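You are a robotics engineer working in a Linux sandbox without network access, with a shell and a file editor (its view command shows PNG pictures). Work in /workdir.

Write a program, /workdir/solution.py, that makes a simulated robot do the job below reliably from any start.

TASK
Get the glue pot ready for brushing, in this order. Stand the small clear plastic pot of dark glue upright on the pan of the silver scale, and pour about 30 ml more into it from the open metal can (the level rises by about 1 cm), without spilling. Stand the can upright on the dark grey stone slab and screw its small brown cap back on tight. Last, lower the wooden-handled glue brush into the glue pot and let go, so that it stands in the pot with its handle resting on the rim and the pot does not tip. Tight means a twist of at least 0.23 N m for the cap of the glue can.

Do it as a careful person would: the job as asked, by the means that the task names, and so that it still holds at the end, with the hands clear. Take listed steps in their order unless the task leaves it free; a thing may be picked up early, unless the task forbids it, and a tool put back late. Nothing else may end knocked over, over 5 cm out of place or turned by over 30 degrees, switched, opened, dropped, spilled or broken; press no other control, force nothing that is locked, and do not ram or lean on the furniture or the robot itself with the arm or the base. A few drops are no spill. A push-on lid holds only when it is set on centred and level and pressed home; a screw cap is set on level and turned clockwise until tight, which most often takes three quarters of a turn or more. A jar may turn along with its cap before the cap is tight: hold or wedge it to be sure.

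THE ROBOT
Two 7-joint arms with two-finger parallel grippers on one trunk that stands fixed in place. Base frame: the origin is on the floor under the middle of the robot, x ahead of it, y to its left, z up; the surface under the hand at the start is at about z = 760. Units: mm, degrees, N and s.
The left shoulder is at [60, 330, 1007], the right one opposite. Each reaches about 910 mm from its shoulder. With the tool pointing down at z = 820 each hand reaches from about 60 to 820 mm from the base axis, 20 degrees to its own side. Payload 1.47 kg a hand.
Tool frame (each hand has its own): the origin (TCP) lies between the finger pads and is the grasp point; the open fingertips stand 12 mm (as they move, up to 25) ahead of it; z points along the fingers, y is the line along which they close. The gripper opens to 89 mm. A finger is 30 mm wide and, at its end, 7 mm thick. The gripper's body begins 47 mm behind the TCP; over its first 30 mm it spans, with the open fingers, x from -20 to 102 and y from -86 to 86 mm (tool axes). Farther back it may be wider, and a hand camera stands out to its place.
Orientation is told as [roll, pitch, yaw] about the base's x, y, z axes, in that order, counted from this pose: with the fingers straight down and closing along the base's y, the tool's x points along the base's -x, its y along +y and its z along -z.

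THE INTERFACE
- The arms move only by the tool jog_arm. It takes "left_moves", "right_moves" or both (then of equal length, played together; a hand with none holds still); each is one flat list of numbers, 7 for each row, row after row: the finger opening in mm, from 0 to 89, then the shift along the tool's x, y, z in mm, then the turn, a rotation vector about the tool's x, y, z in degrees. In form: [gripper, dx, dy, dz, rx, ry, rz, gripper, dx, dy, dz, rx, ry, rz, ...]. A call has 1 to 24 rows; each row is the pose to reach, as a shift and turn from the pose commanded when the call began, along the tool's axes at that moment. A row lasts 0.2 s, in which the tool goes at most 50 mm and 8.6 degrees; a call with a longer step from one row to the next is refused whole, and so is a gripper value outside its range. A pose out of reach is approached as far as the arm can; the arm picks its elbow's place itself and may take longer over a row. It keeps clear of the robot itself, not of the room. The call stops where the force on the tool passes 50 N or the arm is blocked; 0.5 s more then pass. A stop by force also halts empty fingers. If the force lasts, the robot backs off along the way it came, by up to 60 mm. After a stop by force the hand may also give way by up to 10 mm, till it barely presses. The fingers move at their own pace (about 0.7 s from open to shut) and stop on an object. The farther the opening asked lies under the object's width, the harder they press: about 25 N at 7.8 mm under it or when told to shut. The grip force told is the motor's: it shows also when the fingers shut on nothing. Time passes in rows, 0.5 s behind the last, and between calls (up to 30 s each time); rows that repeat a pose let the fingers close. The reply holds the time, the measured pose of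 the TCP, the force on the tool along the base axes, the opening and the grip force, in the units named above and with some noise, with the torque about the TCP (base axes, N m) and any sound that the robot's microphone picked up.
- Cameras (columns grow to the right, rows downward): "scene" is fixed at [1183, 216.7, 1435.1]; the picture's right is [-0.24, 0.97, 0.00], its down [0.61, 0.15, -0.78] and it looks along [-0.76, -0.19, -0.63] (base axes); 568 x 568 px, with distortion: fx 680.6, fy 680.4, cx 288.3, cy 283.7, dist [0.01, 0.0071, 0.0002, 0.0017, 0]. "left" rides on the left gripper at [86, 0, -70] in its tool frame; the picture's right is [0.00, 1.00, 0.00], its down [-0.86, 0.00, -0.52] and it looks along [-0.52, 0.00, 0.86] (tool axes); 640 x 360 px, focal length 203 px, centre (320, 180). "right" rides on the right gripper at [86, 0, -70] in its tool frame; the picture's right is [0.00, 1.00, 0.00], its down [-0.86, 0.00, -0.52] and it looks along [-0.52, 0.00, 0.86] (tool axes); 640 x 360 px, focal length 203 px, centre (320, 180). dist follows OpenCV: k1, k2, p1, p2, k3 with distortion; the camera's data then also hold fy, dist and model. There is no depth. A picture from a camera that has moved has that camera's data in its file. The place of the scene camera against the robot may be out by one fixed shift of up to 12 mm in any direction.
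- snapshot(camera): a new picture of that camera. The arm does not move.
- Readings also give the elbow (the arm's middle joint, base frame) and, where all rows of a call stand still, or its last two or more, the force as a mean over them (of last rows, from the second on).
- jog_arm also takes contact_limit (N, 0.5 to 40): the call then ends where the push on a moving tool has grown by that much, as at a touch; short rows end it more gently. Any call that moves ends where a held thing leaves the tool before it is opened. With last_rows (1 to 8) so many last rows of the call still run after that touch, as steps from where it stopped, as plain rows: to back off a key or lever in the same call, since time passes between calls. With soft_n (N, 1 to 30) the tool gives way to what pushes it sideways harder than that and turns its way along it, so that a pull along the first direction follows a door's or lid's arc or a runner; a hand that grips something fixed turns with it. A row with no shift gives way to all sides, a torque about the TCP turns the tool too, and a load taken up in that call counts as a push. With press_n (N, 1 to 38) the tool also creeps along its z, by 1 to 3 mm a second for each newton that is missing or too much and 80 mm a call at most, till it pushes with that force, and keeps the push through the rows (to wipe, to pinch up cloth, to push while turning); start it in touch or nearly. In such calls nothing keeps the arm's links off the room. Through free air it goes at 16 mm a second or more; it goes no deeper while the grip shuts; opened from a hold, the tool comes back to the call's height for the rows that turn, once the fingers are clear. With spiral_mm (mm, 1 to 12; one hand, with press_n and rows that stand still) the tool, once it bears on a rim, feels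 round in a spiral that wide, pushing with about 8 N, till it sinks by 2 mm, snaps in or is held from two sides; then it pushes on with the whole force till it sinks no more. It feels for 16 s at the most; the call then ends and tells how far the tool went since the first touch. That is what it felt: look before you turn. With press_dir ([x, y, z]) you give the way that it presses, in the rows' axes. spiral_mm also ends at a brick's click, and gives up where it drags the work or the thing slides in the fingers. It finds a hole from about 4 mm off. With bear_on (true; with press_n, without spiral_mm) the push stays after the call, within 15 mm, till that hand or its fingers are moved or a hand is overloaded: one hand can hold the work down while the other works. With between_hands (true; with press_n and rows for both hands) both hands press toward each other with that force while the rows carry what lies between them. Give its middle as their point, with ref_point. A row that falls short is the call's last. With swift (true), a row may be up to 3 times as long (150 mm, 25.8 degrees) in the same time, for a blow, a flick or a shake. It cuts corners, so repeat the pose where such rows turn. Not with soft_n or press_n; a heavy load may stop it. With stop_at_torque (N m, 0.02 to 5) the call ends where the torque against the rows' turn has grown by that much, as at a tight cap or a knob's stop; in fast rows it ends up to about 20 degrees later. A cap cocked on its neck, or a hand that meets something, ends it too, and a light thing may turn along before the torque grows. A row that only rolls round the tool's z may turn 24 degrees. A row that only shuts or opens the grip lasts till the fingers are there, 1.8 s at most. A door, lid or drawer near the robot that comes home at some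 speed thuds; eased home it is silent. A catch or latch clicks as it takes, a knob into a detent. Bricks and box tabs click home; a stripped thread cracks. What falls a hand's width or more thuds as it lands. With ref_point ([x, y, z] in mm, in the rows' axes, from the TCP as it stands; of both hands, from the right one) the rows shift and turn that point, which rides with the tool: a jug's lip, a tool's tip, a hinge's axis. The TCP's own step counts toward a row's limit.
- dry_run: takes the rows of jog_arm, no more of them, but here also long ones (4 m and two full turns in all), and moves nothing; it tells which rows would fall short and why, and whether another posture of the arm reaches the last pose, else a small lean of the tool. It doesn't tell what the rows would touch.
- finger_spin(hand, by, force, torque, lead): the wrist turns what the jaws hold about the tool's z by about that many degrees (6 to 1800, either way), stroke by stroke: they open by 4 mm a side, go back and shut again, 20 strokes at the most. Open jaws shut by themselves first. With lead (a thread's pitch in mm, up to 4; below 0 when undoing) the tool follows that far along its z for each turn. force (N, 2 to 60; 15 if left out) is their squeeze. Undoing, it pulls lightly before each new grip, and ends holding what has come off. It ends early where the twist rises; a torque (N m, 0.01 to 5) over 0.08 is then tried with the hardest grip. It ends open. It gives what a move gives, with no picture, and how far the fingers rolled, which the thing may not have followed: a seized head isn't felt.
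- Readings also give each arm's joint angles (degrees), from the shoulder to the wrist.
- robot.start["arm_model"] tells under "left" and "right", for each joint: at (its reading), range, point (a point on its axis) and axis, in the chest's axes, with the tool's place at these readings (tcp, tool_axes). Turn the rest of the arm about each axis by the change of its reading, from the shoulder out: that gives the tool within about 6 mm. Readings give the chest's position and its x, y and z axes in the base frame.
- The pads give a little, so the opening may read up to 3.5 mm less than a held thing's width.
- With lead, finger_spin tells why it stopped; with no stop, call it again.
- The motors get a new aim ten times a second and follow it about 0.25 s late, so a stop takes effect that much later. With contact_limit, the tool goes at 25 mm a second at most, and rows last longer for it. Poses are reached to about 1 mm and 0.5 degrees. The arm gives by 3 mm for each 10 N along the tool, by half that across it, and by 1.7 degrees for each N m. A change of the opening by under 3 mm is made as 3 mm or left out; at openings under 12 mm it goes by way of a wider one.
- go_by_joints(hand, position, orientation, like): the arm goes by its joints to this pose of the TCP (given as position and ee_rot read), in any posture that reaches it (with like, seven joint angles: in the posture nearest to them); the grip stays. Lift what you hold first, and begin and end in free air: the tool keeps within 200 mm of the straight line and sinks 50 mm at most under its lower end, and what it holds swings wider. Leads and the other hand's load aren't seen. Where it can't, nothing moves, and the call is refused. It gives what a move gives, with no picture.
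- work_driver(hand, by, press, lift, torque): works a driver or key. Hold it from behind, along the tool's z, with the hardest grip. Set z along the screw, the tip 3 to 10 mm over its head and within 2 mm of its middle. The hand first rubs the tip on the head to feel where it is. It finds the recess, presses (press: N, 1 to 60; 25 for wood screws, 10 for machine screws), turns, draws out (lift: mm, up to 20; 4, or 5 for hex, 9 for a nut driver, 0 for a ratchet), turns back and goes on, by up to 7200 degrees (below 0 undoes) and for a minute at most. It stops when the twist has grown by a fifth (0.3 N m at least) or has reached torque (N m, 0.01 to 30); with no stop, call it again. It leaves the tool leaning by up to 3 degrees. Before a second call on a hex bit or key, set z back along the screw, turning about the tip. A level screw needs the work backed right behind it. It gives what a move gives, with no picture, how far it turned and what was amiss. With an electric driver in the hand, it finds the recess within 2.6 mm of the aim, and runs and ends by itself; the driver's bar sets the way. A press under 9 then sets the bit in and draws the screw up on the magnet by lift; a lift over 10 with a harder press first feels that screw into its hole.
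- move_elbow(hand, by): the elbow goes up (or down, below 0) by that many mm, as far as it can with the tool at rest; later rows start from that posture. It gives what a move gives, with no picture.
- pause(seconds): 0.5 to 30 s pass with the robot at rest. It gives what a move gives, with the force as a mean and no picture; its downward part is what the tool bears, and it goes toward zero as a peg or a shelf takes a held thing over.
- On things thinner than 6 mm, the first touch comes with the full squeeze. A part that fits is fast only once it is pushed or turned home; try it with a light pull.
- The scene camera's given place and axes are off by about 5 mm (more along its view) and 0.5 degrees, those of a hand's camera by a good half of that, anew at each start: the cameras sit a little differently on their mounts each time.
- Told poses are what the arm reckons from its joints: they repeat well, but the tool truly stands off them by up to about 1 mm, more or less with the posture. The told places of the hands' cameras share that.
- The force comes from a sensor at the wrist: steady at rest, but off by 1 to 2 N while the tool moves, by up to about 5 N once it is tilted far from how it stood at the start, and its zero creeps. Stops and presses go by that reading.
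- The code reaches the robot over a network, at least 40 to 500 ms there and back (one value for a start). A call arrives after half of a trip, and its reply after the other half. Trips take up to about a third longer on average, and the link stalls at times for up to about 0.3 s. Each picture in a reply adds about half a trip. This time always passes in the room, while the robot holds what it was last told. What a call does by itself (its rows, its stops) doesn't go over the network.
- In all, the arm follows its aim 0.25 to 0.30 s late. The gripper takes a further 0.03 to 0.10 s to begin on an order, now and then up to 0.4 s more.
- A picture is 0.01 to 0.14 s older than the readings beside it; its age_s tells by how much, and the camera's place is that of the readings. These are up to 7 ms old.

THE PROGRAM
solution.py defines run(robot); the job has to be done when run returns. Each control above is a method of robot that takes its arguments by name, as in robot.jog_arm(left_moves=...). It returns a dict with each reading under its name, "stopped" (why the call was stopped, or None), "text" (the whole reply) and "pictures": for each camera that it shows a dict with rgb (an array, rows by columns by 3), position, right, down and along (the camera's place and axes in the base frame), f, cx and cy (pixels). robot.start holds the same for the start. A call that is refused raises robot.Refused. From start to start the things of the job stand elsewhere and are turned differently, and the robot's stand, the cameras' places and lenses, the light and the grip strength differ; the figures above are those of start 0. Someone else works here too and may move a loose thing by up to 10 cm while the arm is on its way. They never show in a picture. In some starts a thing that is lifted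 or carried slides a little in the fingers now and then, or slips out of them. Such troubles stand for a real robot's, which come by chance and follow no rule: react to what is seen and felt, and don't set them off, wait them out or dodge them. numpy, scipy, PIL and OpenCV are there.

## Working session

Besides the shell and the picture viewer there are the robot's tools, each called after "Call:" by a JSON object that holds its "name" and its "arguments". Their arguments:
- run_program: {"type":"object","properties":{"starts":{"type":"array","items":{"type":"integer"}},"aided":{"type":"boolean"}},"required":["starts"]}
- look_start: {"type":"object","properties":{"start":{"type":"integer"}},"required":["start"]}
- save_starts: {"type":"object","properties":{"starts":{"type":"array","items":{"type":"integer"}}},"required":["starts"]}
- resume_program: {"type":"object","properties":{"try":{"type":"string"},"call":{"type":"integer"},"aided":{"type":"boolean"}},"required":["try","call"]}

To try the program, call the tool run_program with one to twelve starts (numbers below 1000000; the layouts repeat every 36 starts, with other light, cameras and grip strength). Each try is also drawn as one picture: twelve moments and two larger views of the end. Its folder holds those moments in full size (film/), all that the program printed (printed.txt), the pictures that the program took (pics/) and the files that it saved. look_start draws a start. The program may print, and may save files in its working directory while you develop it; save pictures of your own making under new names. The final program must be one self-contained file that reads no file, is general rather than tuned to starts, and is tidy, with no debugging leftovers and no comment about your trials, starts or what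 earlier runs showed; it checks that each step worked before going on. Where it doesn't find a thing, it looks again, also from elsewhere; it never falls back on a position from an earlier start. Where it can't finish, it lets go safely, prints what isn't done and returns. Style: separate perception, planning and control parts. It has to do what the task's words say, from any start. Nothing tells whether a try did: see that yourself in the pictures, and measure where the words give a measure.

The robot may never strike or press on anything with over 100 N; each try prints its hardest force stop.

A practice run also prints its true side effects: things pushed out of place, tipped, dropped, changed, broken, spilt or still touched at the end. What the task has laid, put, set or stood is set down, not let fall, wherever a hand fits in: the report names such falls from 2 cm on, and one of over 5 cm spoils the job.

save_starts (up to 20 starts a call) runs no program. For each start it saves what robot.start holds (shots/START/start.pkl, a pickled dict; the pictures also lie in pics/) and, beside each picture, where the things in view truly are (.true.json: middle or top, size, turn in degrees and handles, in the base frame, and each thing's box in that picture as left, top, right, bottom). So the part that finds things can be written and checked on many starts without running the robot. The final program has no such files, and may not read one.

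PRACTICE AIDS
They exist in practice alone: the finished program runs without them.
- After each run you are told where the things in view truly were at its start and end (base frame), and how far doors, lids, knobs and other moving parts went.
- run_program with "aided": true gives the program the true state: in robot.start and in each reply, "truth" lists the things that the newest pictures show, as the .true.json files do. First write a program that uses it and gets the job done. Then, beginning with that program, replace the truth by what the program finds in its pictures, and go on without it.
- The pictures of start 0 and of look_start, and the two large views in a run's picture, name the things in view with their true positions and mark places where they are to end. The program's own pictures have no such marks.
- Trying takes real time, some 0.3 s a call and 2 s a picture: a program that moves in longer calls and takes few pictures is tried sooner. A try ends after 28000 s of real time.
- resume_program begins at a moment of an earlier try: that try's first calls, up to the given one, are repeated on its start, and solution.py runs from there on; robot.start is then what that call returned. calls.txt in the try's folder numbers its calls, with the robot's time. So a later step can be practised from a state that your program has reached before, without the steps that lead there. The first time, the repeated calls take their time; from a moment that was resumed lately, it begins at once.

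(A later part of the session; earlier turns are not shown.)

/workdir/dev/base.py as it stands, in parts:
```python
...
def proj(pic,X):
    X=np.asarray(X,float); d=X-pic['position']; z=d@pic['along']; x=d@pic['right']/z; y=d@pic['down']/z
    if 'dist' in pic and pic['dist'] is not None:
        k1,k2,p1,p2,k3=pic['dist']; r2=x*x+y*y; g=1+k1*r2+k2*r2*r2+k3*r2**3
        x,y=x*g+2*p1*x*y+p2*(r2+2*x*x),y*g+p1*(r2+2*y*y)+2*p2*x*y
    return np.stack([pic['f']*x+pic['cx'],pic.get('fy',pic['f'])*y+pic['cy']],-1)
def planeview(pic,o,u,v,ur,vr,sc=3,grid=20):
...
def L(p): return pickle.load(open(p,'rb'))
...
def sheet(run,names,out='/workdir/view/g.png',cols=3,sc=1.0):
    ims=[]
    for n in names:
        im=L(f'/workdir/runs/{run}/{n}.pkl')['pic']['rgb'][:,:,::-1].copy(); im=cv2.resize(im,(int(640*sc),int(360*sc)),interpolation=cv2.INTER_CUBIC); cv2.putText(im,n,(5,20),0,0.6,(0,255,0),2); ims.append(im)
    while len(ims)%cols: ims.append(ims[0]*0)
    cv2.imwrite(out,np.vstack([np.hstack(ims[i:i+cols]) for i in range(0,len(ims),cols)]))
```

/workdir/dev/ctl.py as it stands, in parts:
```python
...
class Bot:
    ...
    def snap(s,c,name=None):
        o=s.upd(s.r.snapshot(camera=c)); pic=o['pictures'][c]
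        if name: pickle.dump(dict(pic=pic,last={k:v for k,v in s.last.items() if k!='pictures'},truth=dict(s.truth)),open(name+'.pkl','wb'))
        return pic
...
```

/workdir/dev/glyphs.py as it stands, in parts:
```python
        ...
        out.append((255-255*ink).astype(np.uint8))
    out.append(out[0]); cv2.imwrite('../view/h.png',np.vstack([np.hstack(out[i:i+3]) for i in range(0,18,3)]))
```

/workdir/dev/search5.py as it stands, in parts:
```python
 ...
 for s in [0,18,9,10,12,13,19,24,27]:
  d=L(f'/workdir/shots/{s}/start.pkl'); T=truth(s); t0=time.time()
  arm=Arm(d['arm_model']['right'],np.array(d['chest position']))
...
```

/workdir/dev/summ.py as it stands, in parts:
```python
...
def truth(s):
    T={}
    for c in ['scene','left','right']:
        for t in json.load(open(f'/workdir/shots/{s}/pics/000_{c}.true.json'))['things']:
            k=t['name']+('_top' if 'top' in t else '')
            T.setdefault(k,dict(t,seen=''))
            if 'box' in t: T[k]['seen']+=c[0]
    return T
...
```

Call:
{"name": "resume_program", "arguments": {"try": "runs/013_start14", "call": 27, "aided": true}}

```text
start 14: the program ran to its end; ended at 64 s after 21 calls; force stops 0; side effects: none; picture: runs/014_start14/film.png
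truly, at the start (base frame, mm): glue pot middle [531.0, 227.0, 791.0], turned 146.0 degrees; glue scale pan top [718.0, 270.0, 778.0], turned -90.0 degrees; refill can of glue middle [587.0, 33.0, 843.0], turned -89.0 degrees; granite slab top [827.0, 11.0, 789.0], turned 89.0 degrees; glue brush middle [645.0, -180.0, 765.0], turned 90.0 degrees; glue pot top [531.0, 227.0, 764.0], turned 146.0 degrees; cap of the glue can middle [530.0, -180.0, 767.0], turned 90.0 degrees; lid of the glue pot middle [490.0, 330.0, 766.0], turned 90.0 degrees; glue scale tare button middle [614.0, 215.0, 779.0], slid to -0.0 (shut 0.0, open 2.0)
truly, at the end (base frame, mm): glue pot middle [698.0, 248.0, 809.0], turned 146.0 degrees; glue scale pan top [718.0, 270.0, 778.0], turned -90.0 degrees; refill can of glue middle [589.0, 98.0, 843.0], turned -33.0 degrees; granite slab top [827.0, 11.0, 789.0], turned 89.0 degrees; glue brush middle [685.0, 273.0, 849.0], turned 140.0 degrees; glue pot top [698.0, 248.0, 782.0], turned 146.0 degrees; glue scale tare button middle [614.0, 215.0, 779.0], slid to -0.0 (shut 0.0, open 2.0); glue scale middle [700.0, 270.0, 769.0], turned -90.0 degrees; lid of the glue pot middle [490.0, 330.0, 766.0], turned 90.0 degrees; granite slab middle [827.0, 11.0, 775.0], turned 89.0 degrees
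truly, parts that move: glue scale tare button slides from 0 (shut) to 2 (open) mm: -0 at the start, -0 to -0 on the way, -0 at the end
5), 'er': np.float64(0.0058040124097356064), 'gain': np.float64(12.844232725311642), 'el': np.float64(1097.0387472393516), 'q0': array([ 24.4,  38.7, -20. ,  56.1,  12.3,  86.9,   7.9]), 'q': array([ 73.8,  55.3, -40.8,  77.9, -33. ,   0.6,  29.9])} 38.90513585699125 75.2937200364539 -36.53747728760311
left at [ 604.   451.7 1043.1] err [ 76.  -56.3   5.1] 17.8 q [-54.9, 81.5, 126.4, 78.3, -88.2, 127.1, -175.4] F [0.2, 0.4, -0.3] T [-0.03, 0.02, 0.01] gap 88.8 0.1 None t 41.4
left at [ 602.9  450.6 1041.3] err [34.9 42.6 63.3] 29.5 q [-55.1, 81.7, 126.2, 78.9, -88.0, 127.1, -175.2] F [-0.3, 0.1, 0.0] T [-0.02, -0.03, 0.01] gap 88.8 0.1 None t 42.4
right at [619.3 285.5 998.9] err [ 0.3 -0.5  0.7] 0.4 q [67.0, 50.1, -29.6, 69.4, -30.9, 11.5, 19.0] F [-0.2, 0.1, 0.0] T [-0.01, 0.01, -0.01] gap 12.0 20.7 None t 46.3
right at [649.8 310.9 969. ] err [-0.3 -0.2  0.8] 0.1 q [59.8, 62.8, -24.0, 50.1, -26.8, 16.7, 13.9] F [-0.1, 0.2, 0.4] T [-0.03, 0.06, -0.02] gap 12.0 20.8 None t 48.9
{'name': 'glue brush', 'centre': [675.0, 296.0, 927.0], 'size': [12.0, 11.0, 170.0], 'yaw': 140.0, 'tilt': 138, 'foot_top_z': [858.0, 995.0]}
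right at [657.3 291.  897.1] err [-0.3  0.6  0.9] 0.1 q [61.6, 66.8, -30.8, 56.5, -28.8, 7.1, 22.4] F [-0.1, 0.5, 0.5] T [-0.01, 0.03, 0.0] gap 12.0 21.0 None t 53.5
{'name': 'glue brush', 'centre': [683.0, 276.0, 854.0], 'size': [12.0, 11.0, 170.0], 'yaw': 140.0, 'tilt': 139, 'foot_top_z': [785.0, 923.0]} {'name': 'glue pot', 'centre': [698.0, 248.0, 809.0], 'size': [68.0, 68.0, 62.0], 'yaw': 146.0, 'tilt': 0, 'foot_top_z': [778.0, 840.0]}
right at [657.4 290.8 896.8] err [-0.2  0.4  0.6] 0.1 q [61.6, 66.8, -30.8, 56.5, -28.7, 7.1, 22.4] F [-0.4, 0.3, 0.4] T [-0.04, 0.02, -0.04] gap 40.0 0.1 None t 55.7
{'name': 'glue brush', 'centre': [685.0, 273.0, 849.0], 'size': [12.0, 11.0, 170.0], 'yaw': 140.0, 'tilt': 140, 'foot_top_z': [779.0, 919.0]}
right at [610.1 267.4 926.8] err [-0.6 -0.1  1. ] 0.1 q [74.1, 55.2, -41.1, 78.3, -32.3, 0.3, 29.4] F [0.1, 0.2, 0.7] T [-0.04, 0.08, -0.01] gap 40.0 0.0 None t 58.0
{'name': 'glue brush', 'centre': [685.0, 273.0, 849.0], 'size': [12.0, 11.0, 170.0], 'yaw': 140.0, 'tilt': 140, 'foot_top_z': [779.0, 919.0]}
{'name': 'glue brush', 'centre': [685.0, 273.0, 849.0], 'size': [12.0, 11.0, 170.0], 'yaw': 140.0, 'tilt': 140, 'foot_top_z': [779.0, 919.0]} {'name': 'glue pot', 'centre': [698.0, 248.0, 809.0], 'size': [68.0, 68.0, 62.0], 'yaw': 146.0, 'tilt': 0, 'foot_top_z': [778.0, 840.0]}
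real 82.89655900001526
```

```bash
cd /workdir && cut -c1-330 runs/014_start14/printed.txt | head -8; cd dev;  python3 -c "
from base import *
sheet('014_start14',['b5','b6','b8','l4','l5','l6','l7','l8','s9'],sc=0.8)"
```

```text
{'name': 'glue brush', 'centre': [648.0, -180.0, 976.0], 'size': [12.0, 11.0, 170.0], 'yaw': 90.0, 'tilt': 109, 'foot_top_z': [943.0, 1009.0]} [698. 248. 778.]
[-37.3  -0.2  40. ] [-117.6   -0.2   67.7] [ 0.9  0.  -0.3]
{'i': np.int64(255), 'n': np.int64(71), 'sc': np.float64(47.15576727468836), 'cl': np.float64(61.68928357711722), 'mg': np.float64(51.130400764348025), 'er': np.float64(0.0058040124097356064), 'gain': np.float64(12.844232725311642), 'el': np.float64(1097.0387472393516), 'q0': array([ 24.4,  38.7, -20. ,  56.1,  12.3,  86.9,   7.
left at [ 604.   451.7 1043.1] err [ 76.  -56.3   5.1] 17.8 q [-54.9, 81.5, 126.4, 78.3, -88.2, 127.1, -175.4] F [0.2, 0.4, -0.3] T [-0.03, 0.02, 0.01] gap 88.8 0.1 None t 41.4
left at [ 602.9  450.6 1041.3] err [34.9 42.6 63.3] 29.5 q [-55.1, 81.7, 126.2, 78.9, -88.0, 127.1, -175.2] F [-0.3, 0.1, 0.0] T [-0.02, -0.03, 0.01] gap 88.8 0.1 None t 42.4
right at [619.3 285.5 998.9] err [ 0.3 -0.5  0.7] 0.4 q [67.0, 50.1, -29.6, 69.4, -30.9, 11.5, 19.0] F [-0.2, 0.1, 0.0] T [-0.01, 0.01, -0.01] gap 12.0 20.7 None t 46.3
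right at [649.8 310.9 969. ] err [-0.3 -0.2  0.8] 0.1 q [59.8, 62.8, -24.0, 50.1, -26.8, 16.7, 13.9] F [-0.1, 0.2, 0.4] T [-0.03, 0.06, -0.02] gap 12.0 20.8 None t 48.9
{'name': 'glue brush', 'centre': [675.0, 296.0, 927.0], 'size': [12.0, 11.0, 170.0], 'yaw': 140.0, 'tilt': 138, 'foot_top_z': [858.0, 995.0]}
```

View /workdir/view/g.png

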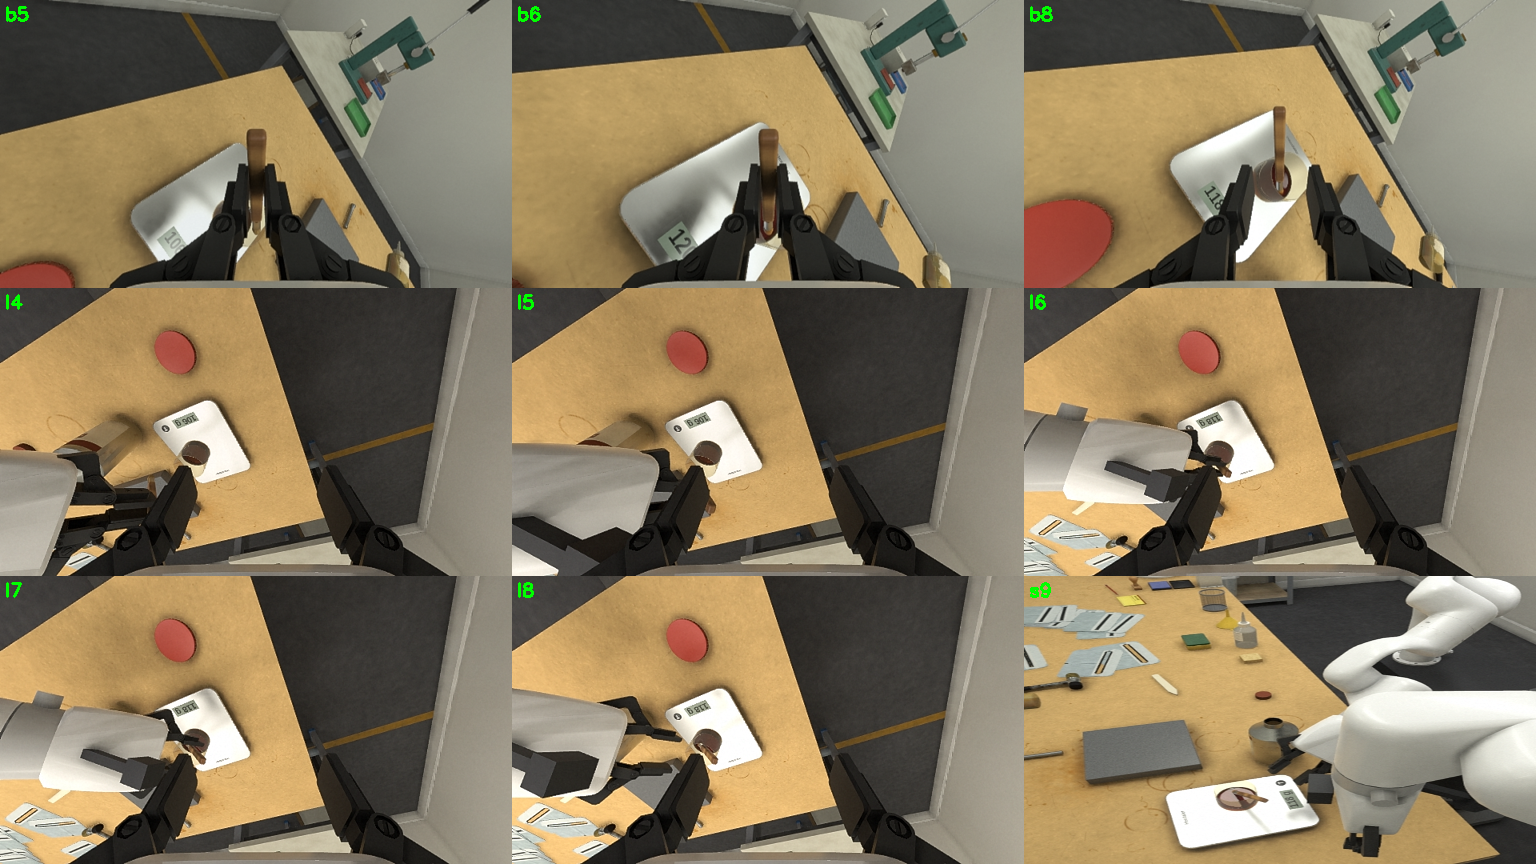

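```bash
cd /workdir/dev && cat > t1.py <<'E'
from base import *
ims=[]
for s,c in [(0,'left'),(0,'right'),(5,'left'),(9,'right'),(17,'left'),(23,'right')]:
    im=L(f'/workdir/shots/{s}/start.pkl')['pictures'][c]['rgb'][200:360,100:540,::-1]
    im=(255*(im/255.)**.5).astype(np.uint8); ims.append(cv2.resize(im,None,fx=1.7,fy=1.7,interpolation=cv2.INTER_CUBIC))
cv2.imwrite('../view/h.png',np.vstack([np.hstack(ims[i:i+2]) for i in range(0,6,2)]))
im=L('/workdir/runs/010_start0/pot7.pkl')['pic']['rgb'][205:355,120:260,::-1]; im=(255*(im/255.)**.5).astype(np.uint8); im=cv2.resize(im,None,fx=6,fy=6,interpolation=cv2.INTER_CUBIC)
for x in range(120,260,10): cv2.putText(im,str(x),((x-120)*6+3,10),0,.35,(0,0,255),1); cv2.line(im,((x-120)*6+3,0),((x-120)*6+3,900),(0,255,0),1)
for y in range(210,355,10): cv2.putText(im,str(y),(0,(y-205)*6+3),0,.35,(0,0,255),1); cv2.line(im,(0,(y-205)*6+3),(840,(y-205)*6+3),(0,255,0),1)
cv2.imwrite('../view/g.png',im)
E
python3 t1.py
```

```text
(no output)
```

View /workdir/view/h.png

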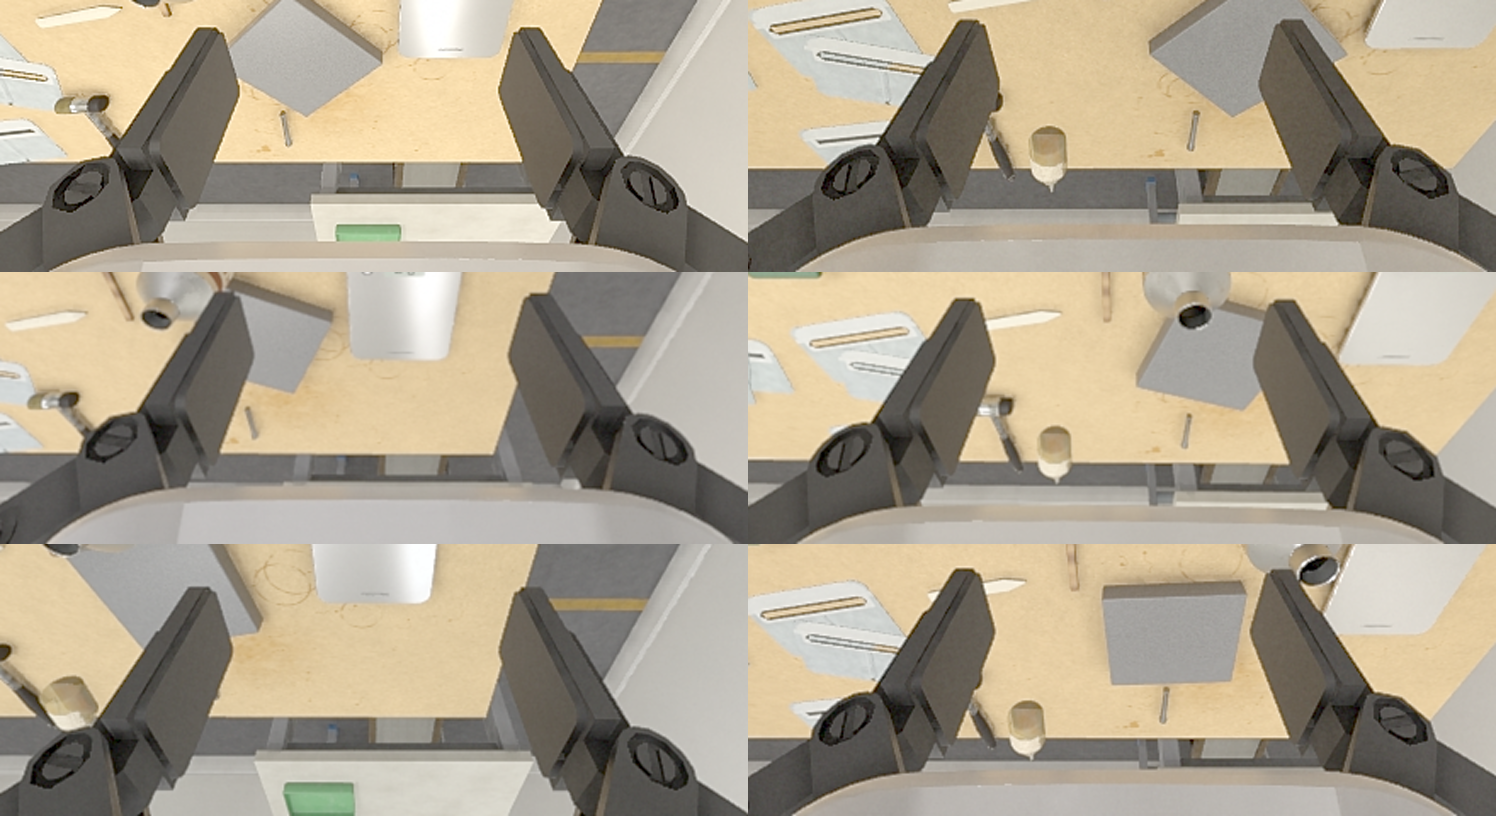

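View /workdir/view/g.png

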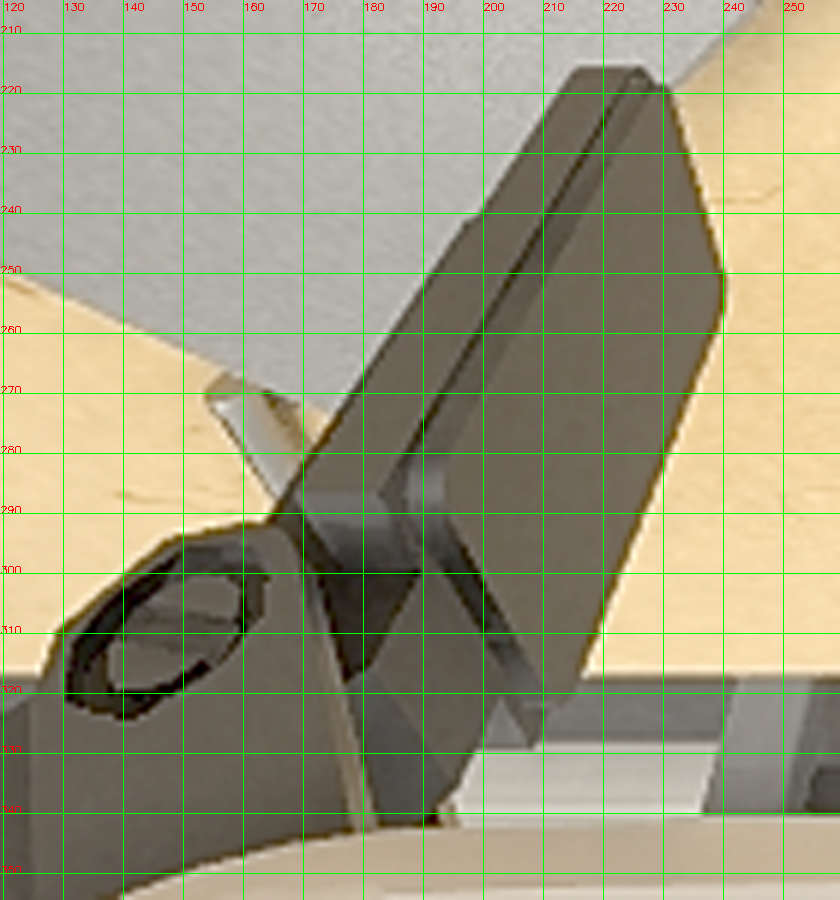

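```bash
cd /workdir/dev && cat > t1.py <<'E'
from base import *
ims=[]
for s in [2,7,12,16,19,21,26,29,33]:
    d=L(f'/workdir/shots/{s}/start.pkl')
    ims.append(d['pictures']['left' if s%2 else 'right']['rgb'][:290,60:580,::-1])
cv2.imwrite('../view/h.png',np.vstack([np.hstack(ims[i:i+3]) for i in range(0,9,3)]))
print({k:(v if k!='rgb' else v.shape) for k,v in d['pictures']['left'].items()}); print({k:(v if k!='rgb' else v.shape) for k,v in d['pictures']['scene'].items()})
E
python3 t1.py
```

```text
{'position': array([ 283.4,  127.8, 1148.6]), 'right': array([-9.0e-04,  1.0e+00, -1.6e-03]), 'down': array([0.8556, 0.0016, 0.5175]), 'along': array([ 0.5175, -0.0009, -0.8556]), 'f': 203.1, 'cx': 320.0, 'cy': 180.0, 'age_s': 0.117, 'rgb': (360, 640, 3)}
{'position': array([1134.5,  569. , 1799. ]), 'right': array([-0.7028,  0.7113,  0.    ]), 'down': array([ 0.499 ,  0.493 , -0.7127]), 'along': array([-0.507 , -0.5009, -0.7015]), 'f': 766.5, 'cx': 288.3, 'cy': 283.7, 'fy': 766.3, 'dist': array([0.01  , 0.0071, 0.0002, 0.0017, 0.    ]), 'model': 'radial', 'age_s': 0.109, 'rgb': (568, 568, 3)}
```

View /workdir/view/h.png

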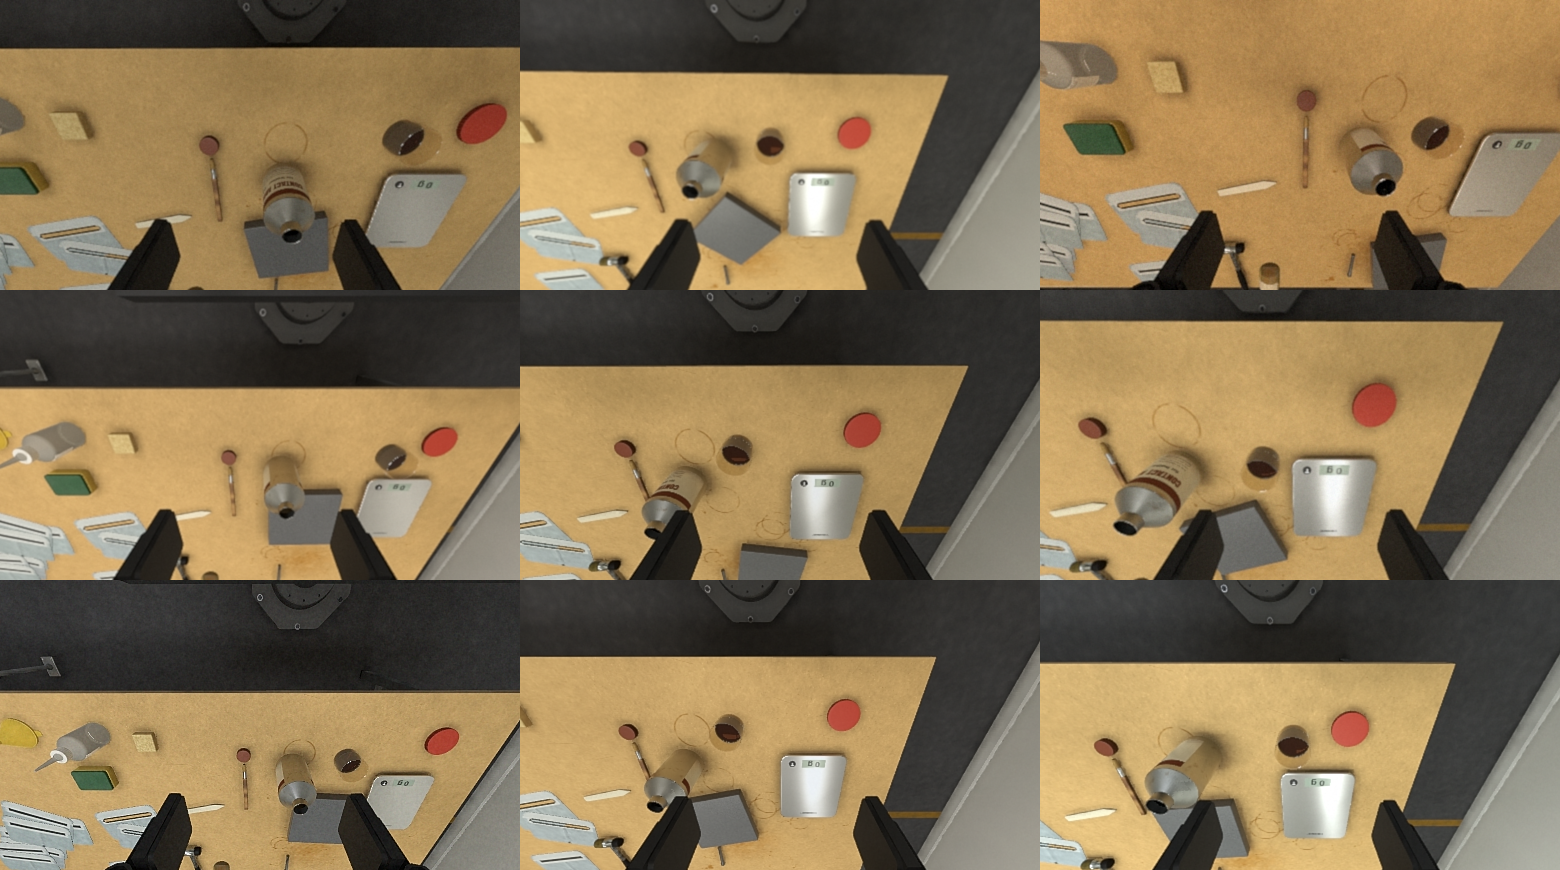

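```bash
cd /workdir/dev && cat > t1.py <<'E'
from base import *
from summ import truth
np.set_printoptions(precision=2,suppress=True,linewidth=170)
def table(rgb):
    c=rgb[::3,::3].reshape(-1,3).astype(float)+1; k=(c[:,0]>1.08*c[:,1])&(c[:,0]<1.7*c[:,1])&(c[:,1]>1.2*c[:,2])&(c[:,1]>60); return np.median(c[k],0),k.mean()
A={}
for s in range(36):
    d=L(f'/workdir/shots/{s}/start.pkl'); T=truth(s)
    for c in('left','right','scene'):
        pic=d['pictures'][c]; tb,f=table(pic['rgb']); A.setdefault('table '+c[0],[]).append(np.r_[tb,tb[0]/tb[1],tb[1]/tb[2],f])
        if c=='scene': continue
        C=lambda n:np.array(T[n].get('centre',T[n].get('top')))
        P=dict(glue=C('glue pot')-[0,0,16],mouth=C('refill can of glue')+[0,0,83],cap=C('cap of the glue can')+[0,0,8],lid=C('lid of the glue pot'),slab=C('granite slab_top'),scale=C('glue scale pan_top'),handle=C('glue brush')+[25,0,3],bare=C('cap of the glue can')+[0,-70,0])
        for k,p in P.items():
            u,v=np.round(proj(pic,p)).astype(int)
            if not(2<u<637 and 2<v<215 or 250<u<390 and v<310): continue
            w=pic['rgb'][v-1:v+2,u-1:u+2].reshape(-1,3).astype(float)
            r=np.log((np.median(w,0)+4)/(tb+4)); A.setdefault(k,[]).append([r[0],r[1],r[2],r[0]-r[1],r[2]-r[0]])
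for k,v in A.items(): print(k,len(v),*np.percentile(v,[3,50,97],axis=0))
d=L('/workdir/runs/010_start0/cap3.pkl'); a=planeview(d['pic'],[545,-180,766],[1,0,0],[0,-1,0],(-100,100),(-20,20),sc=6,grid=10)
d=L('/workdir/runs/013_start14/b1.pkl'); b=planeview(d['pic'],[645,-180,766],[1,0,0],[0,-1,0],(-100,100),(-20,20),sc=6,grid=10)
d=L('/workdir/runs/010_start0/cap1.pkl'); c=planeview(d['pic'],[545,-180,766],[1,0,0],[0,-1,0],(-100,100),(-20,20),sc=6,grid=0)
cv2.imwrite('../view/h.png',np.vstack([a,b,c]))
E
python3 t1.py
```

```text
table l 36 [184.1  149.05  94.05   1.16   1.5    0.3 ] [204.   165.5  105.     1.23   1.58   0.35] [233.7  187.75 124.7    1.27   1.63   0.46]
glue 72 [-1.39 -1.78 -1.72 -0.04 -0.31] [-1.24 -1.54 -1.4   0.27 -0.14] [-0.73 -0.69 -0.49  0.37  0.26]
mouth 48 [-3.64 -3.52 -3.38 -0.33  0.11] [-2.43 -2.23 -1.91 -0.2   0.53] [-1.79 -1.58 -1.17 -0.04  0.67]
cap 72 [-0.46 -0.8  -0.66  0.2  -0.24] [-0.39 -0.7  -0.53  0.3  -0.12] [-0.33 -0.53 -0.28  0.36  0.09]
lid 71 [-0.18 -0.95 -0.78  0.63 -0.63] [-0.1  -0.83 -0.65  0.71 -0.53] [-0.06 -0.7  -0.47  0.78 -0.4 ]
slab 52 [-0.68 -0.49 -0.09 -0.21  0.57] [-0.63 -0.44 -0.04 -0.19  0.59] [-0.52 -0.33  0.06 -0.18  0.61]
scale 47 [-0.19 -0.01  0.34 -0.21  0.52] [ 0.02  0.21  0.61 -0.19  0.58] [ 0.27  0.47  0.91 -0.17  0.64]
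handle 64 [-0.76 -0.79 -0.88 -0.18 -0.22] [-0.4  -0.48 -0.45  0.09 -0.06] [-0.08 -0.1   0.07  0.14  0.52]
bare 72 [-0.02 -0.02 -0.03 -0.01 -0.02] [ 0.02  0.02  0.03  0.   -0.  ] [0.07 0.07 0.07 0.01 0.02]
table r 36 [159.1  128.05  79.05   1.19   1.5    0.34] [196.5  161.   103.     1.24   1.57   0.46] [227.8  184.9  119.85   1.31   1.69   0.64]
table s 36 [173.3  142.05  89.05   1.19   1.51   0.39] [201.   161.   103.5    1.23   1.58   0.47] [221.95 177.95 114.95   1.3    1.64   0.53]
```

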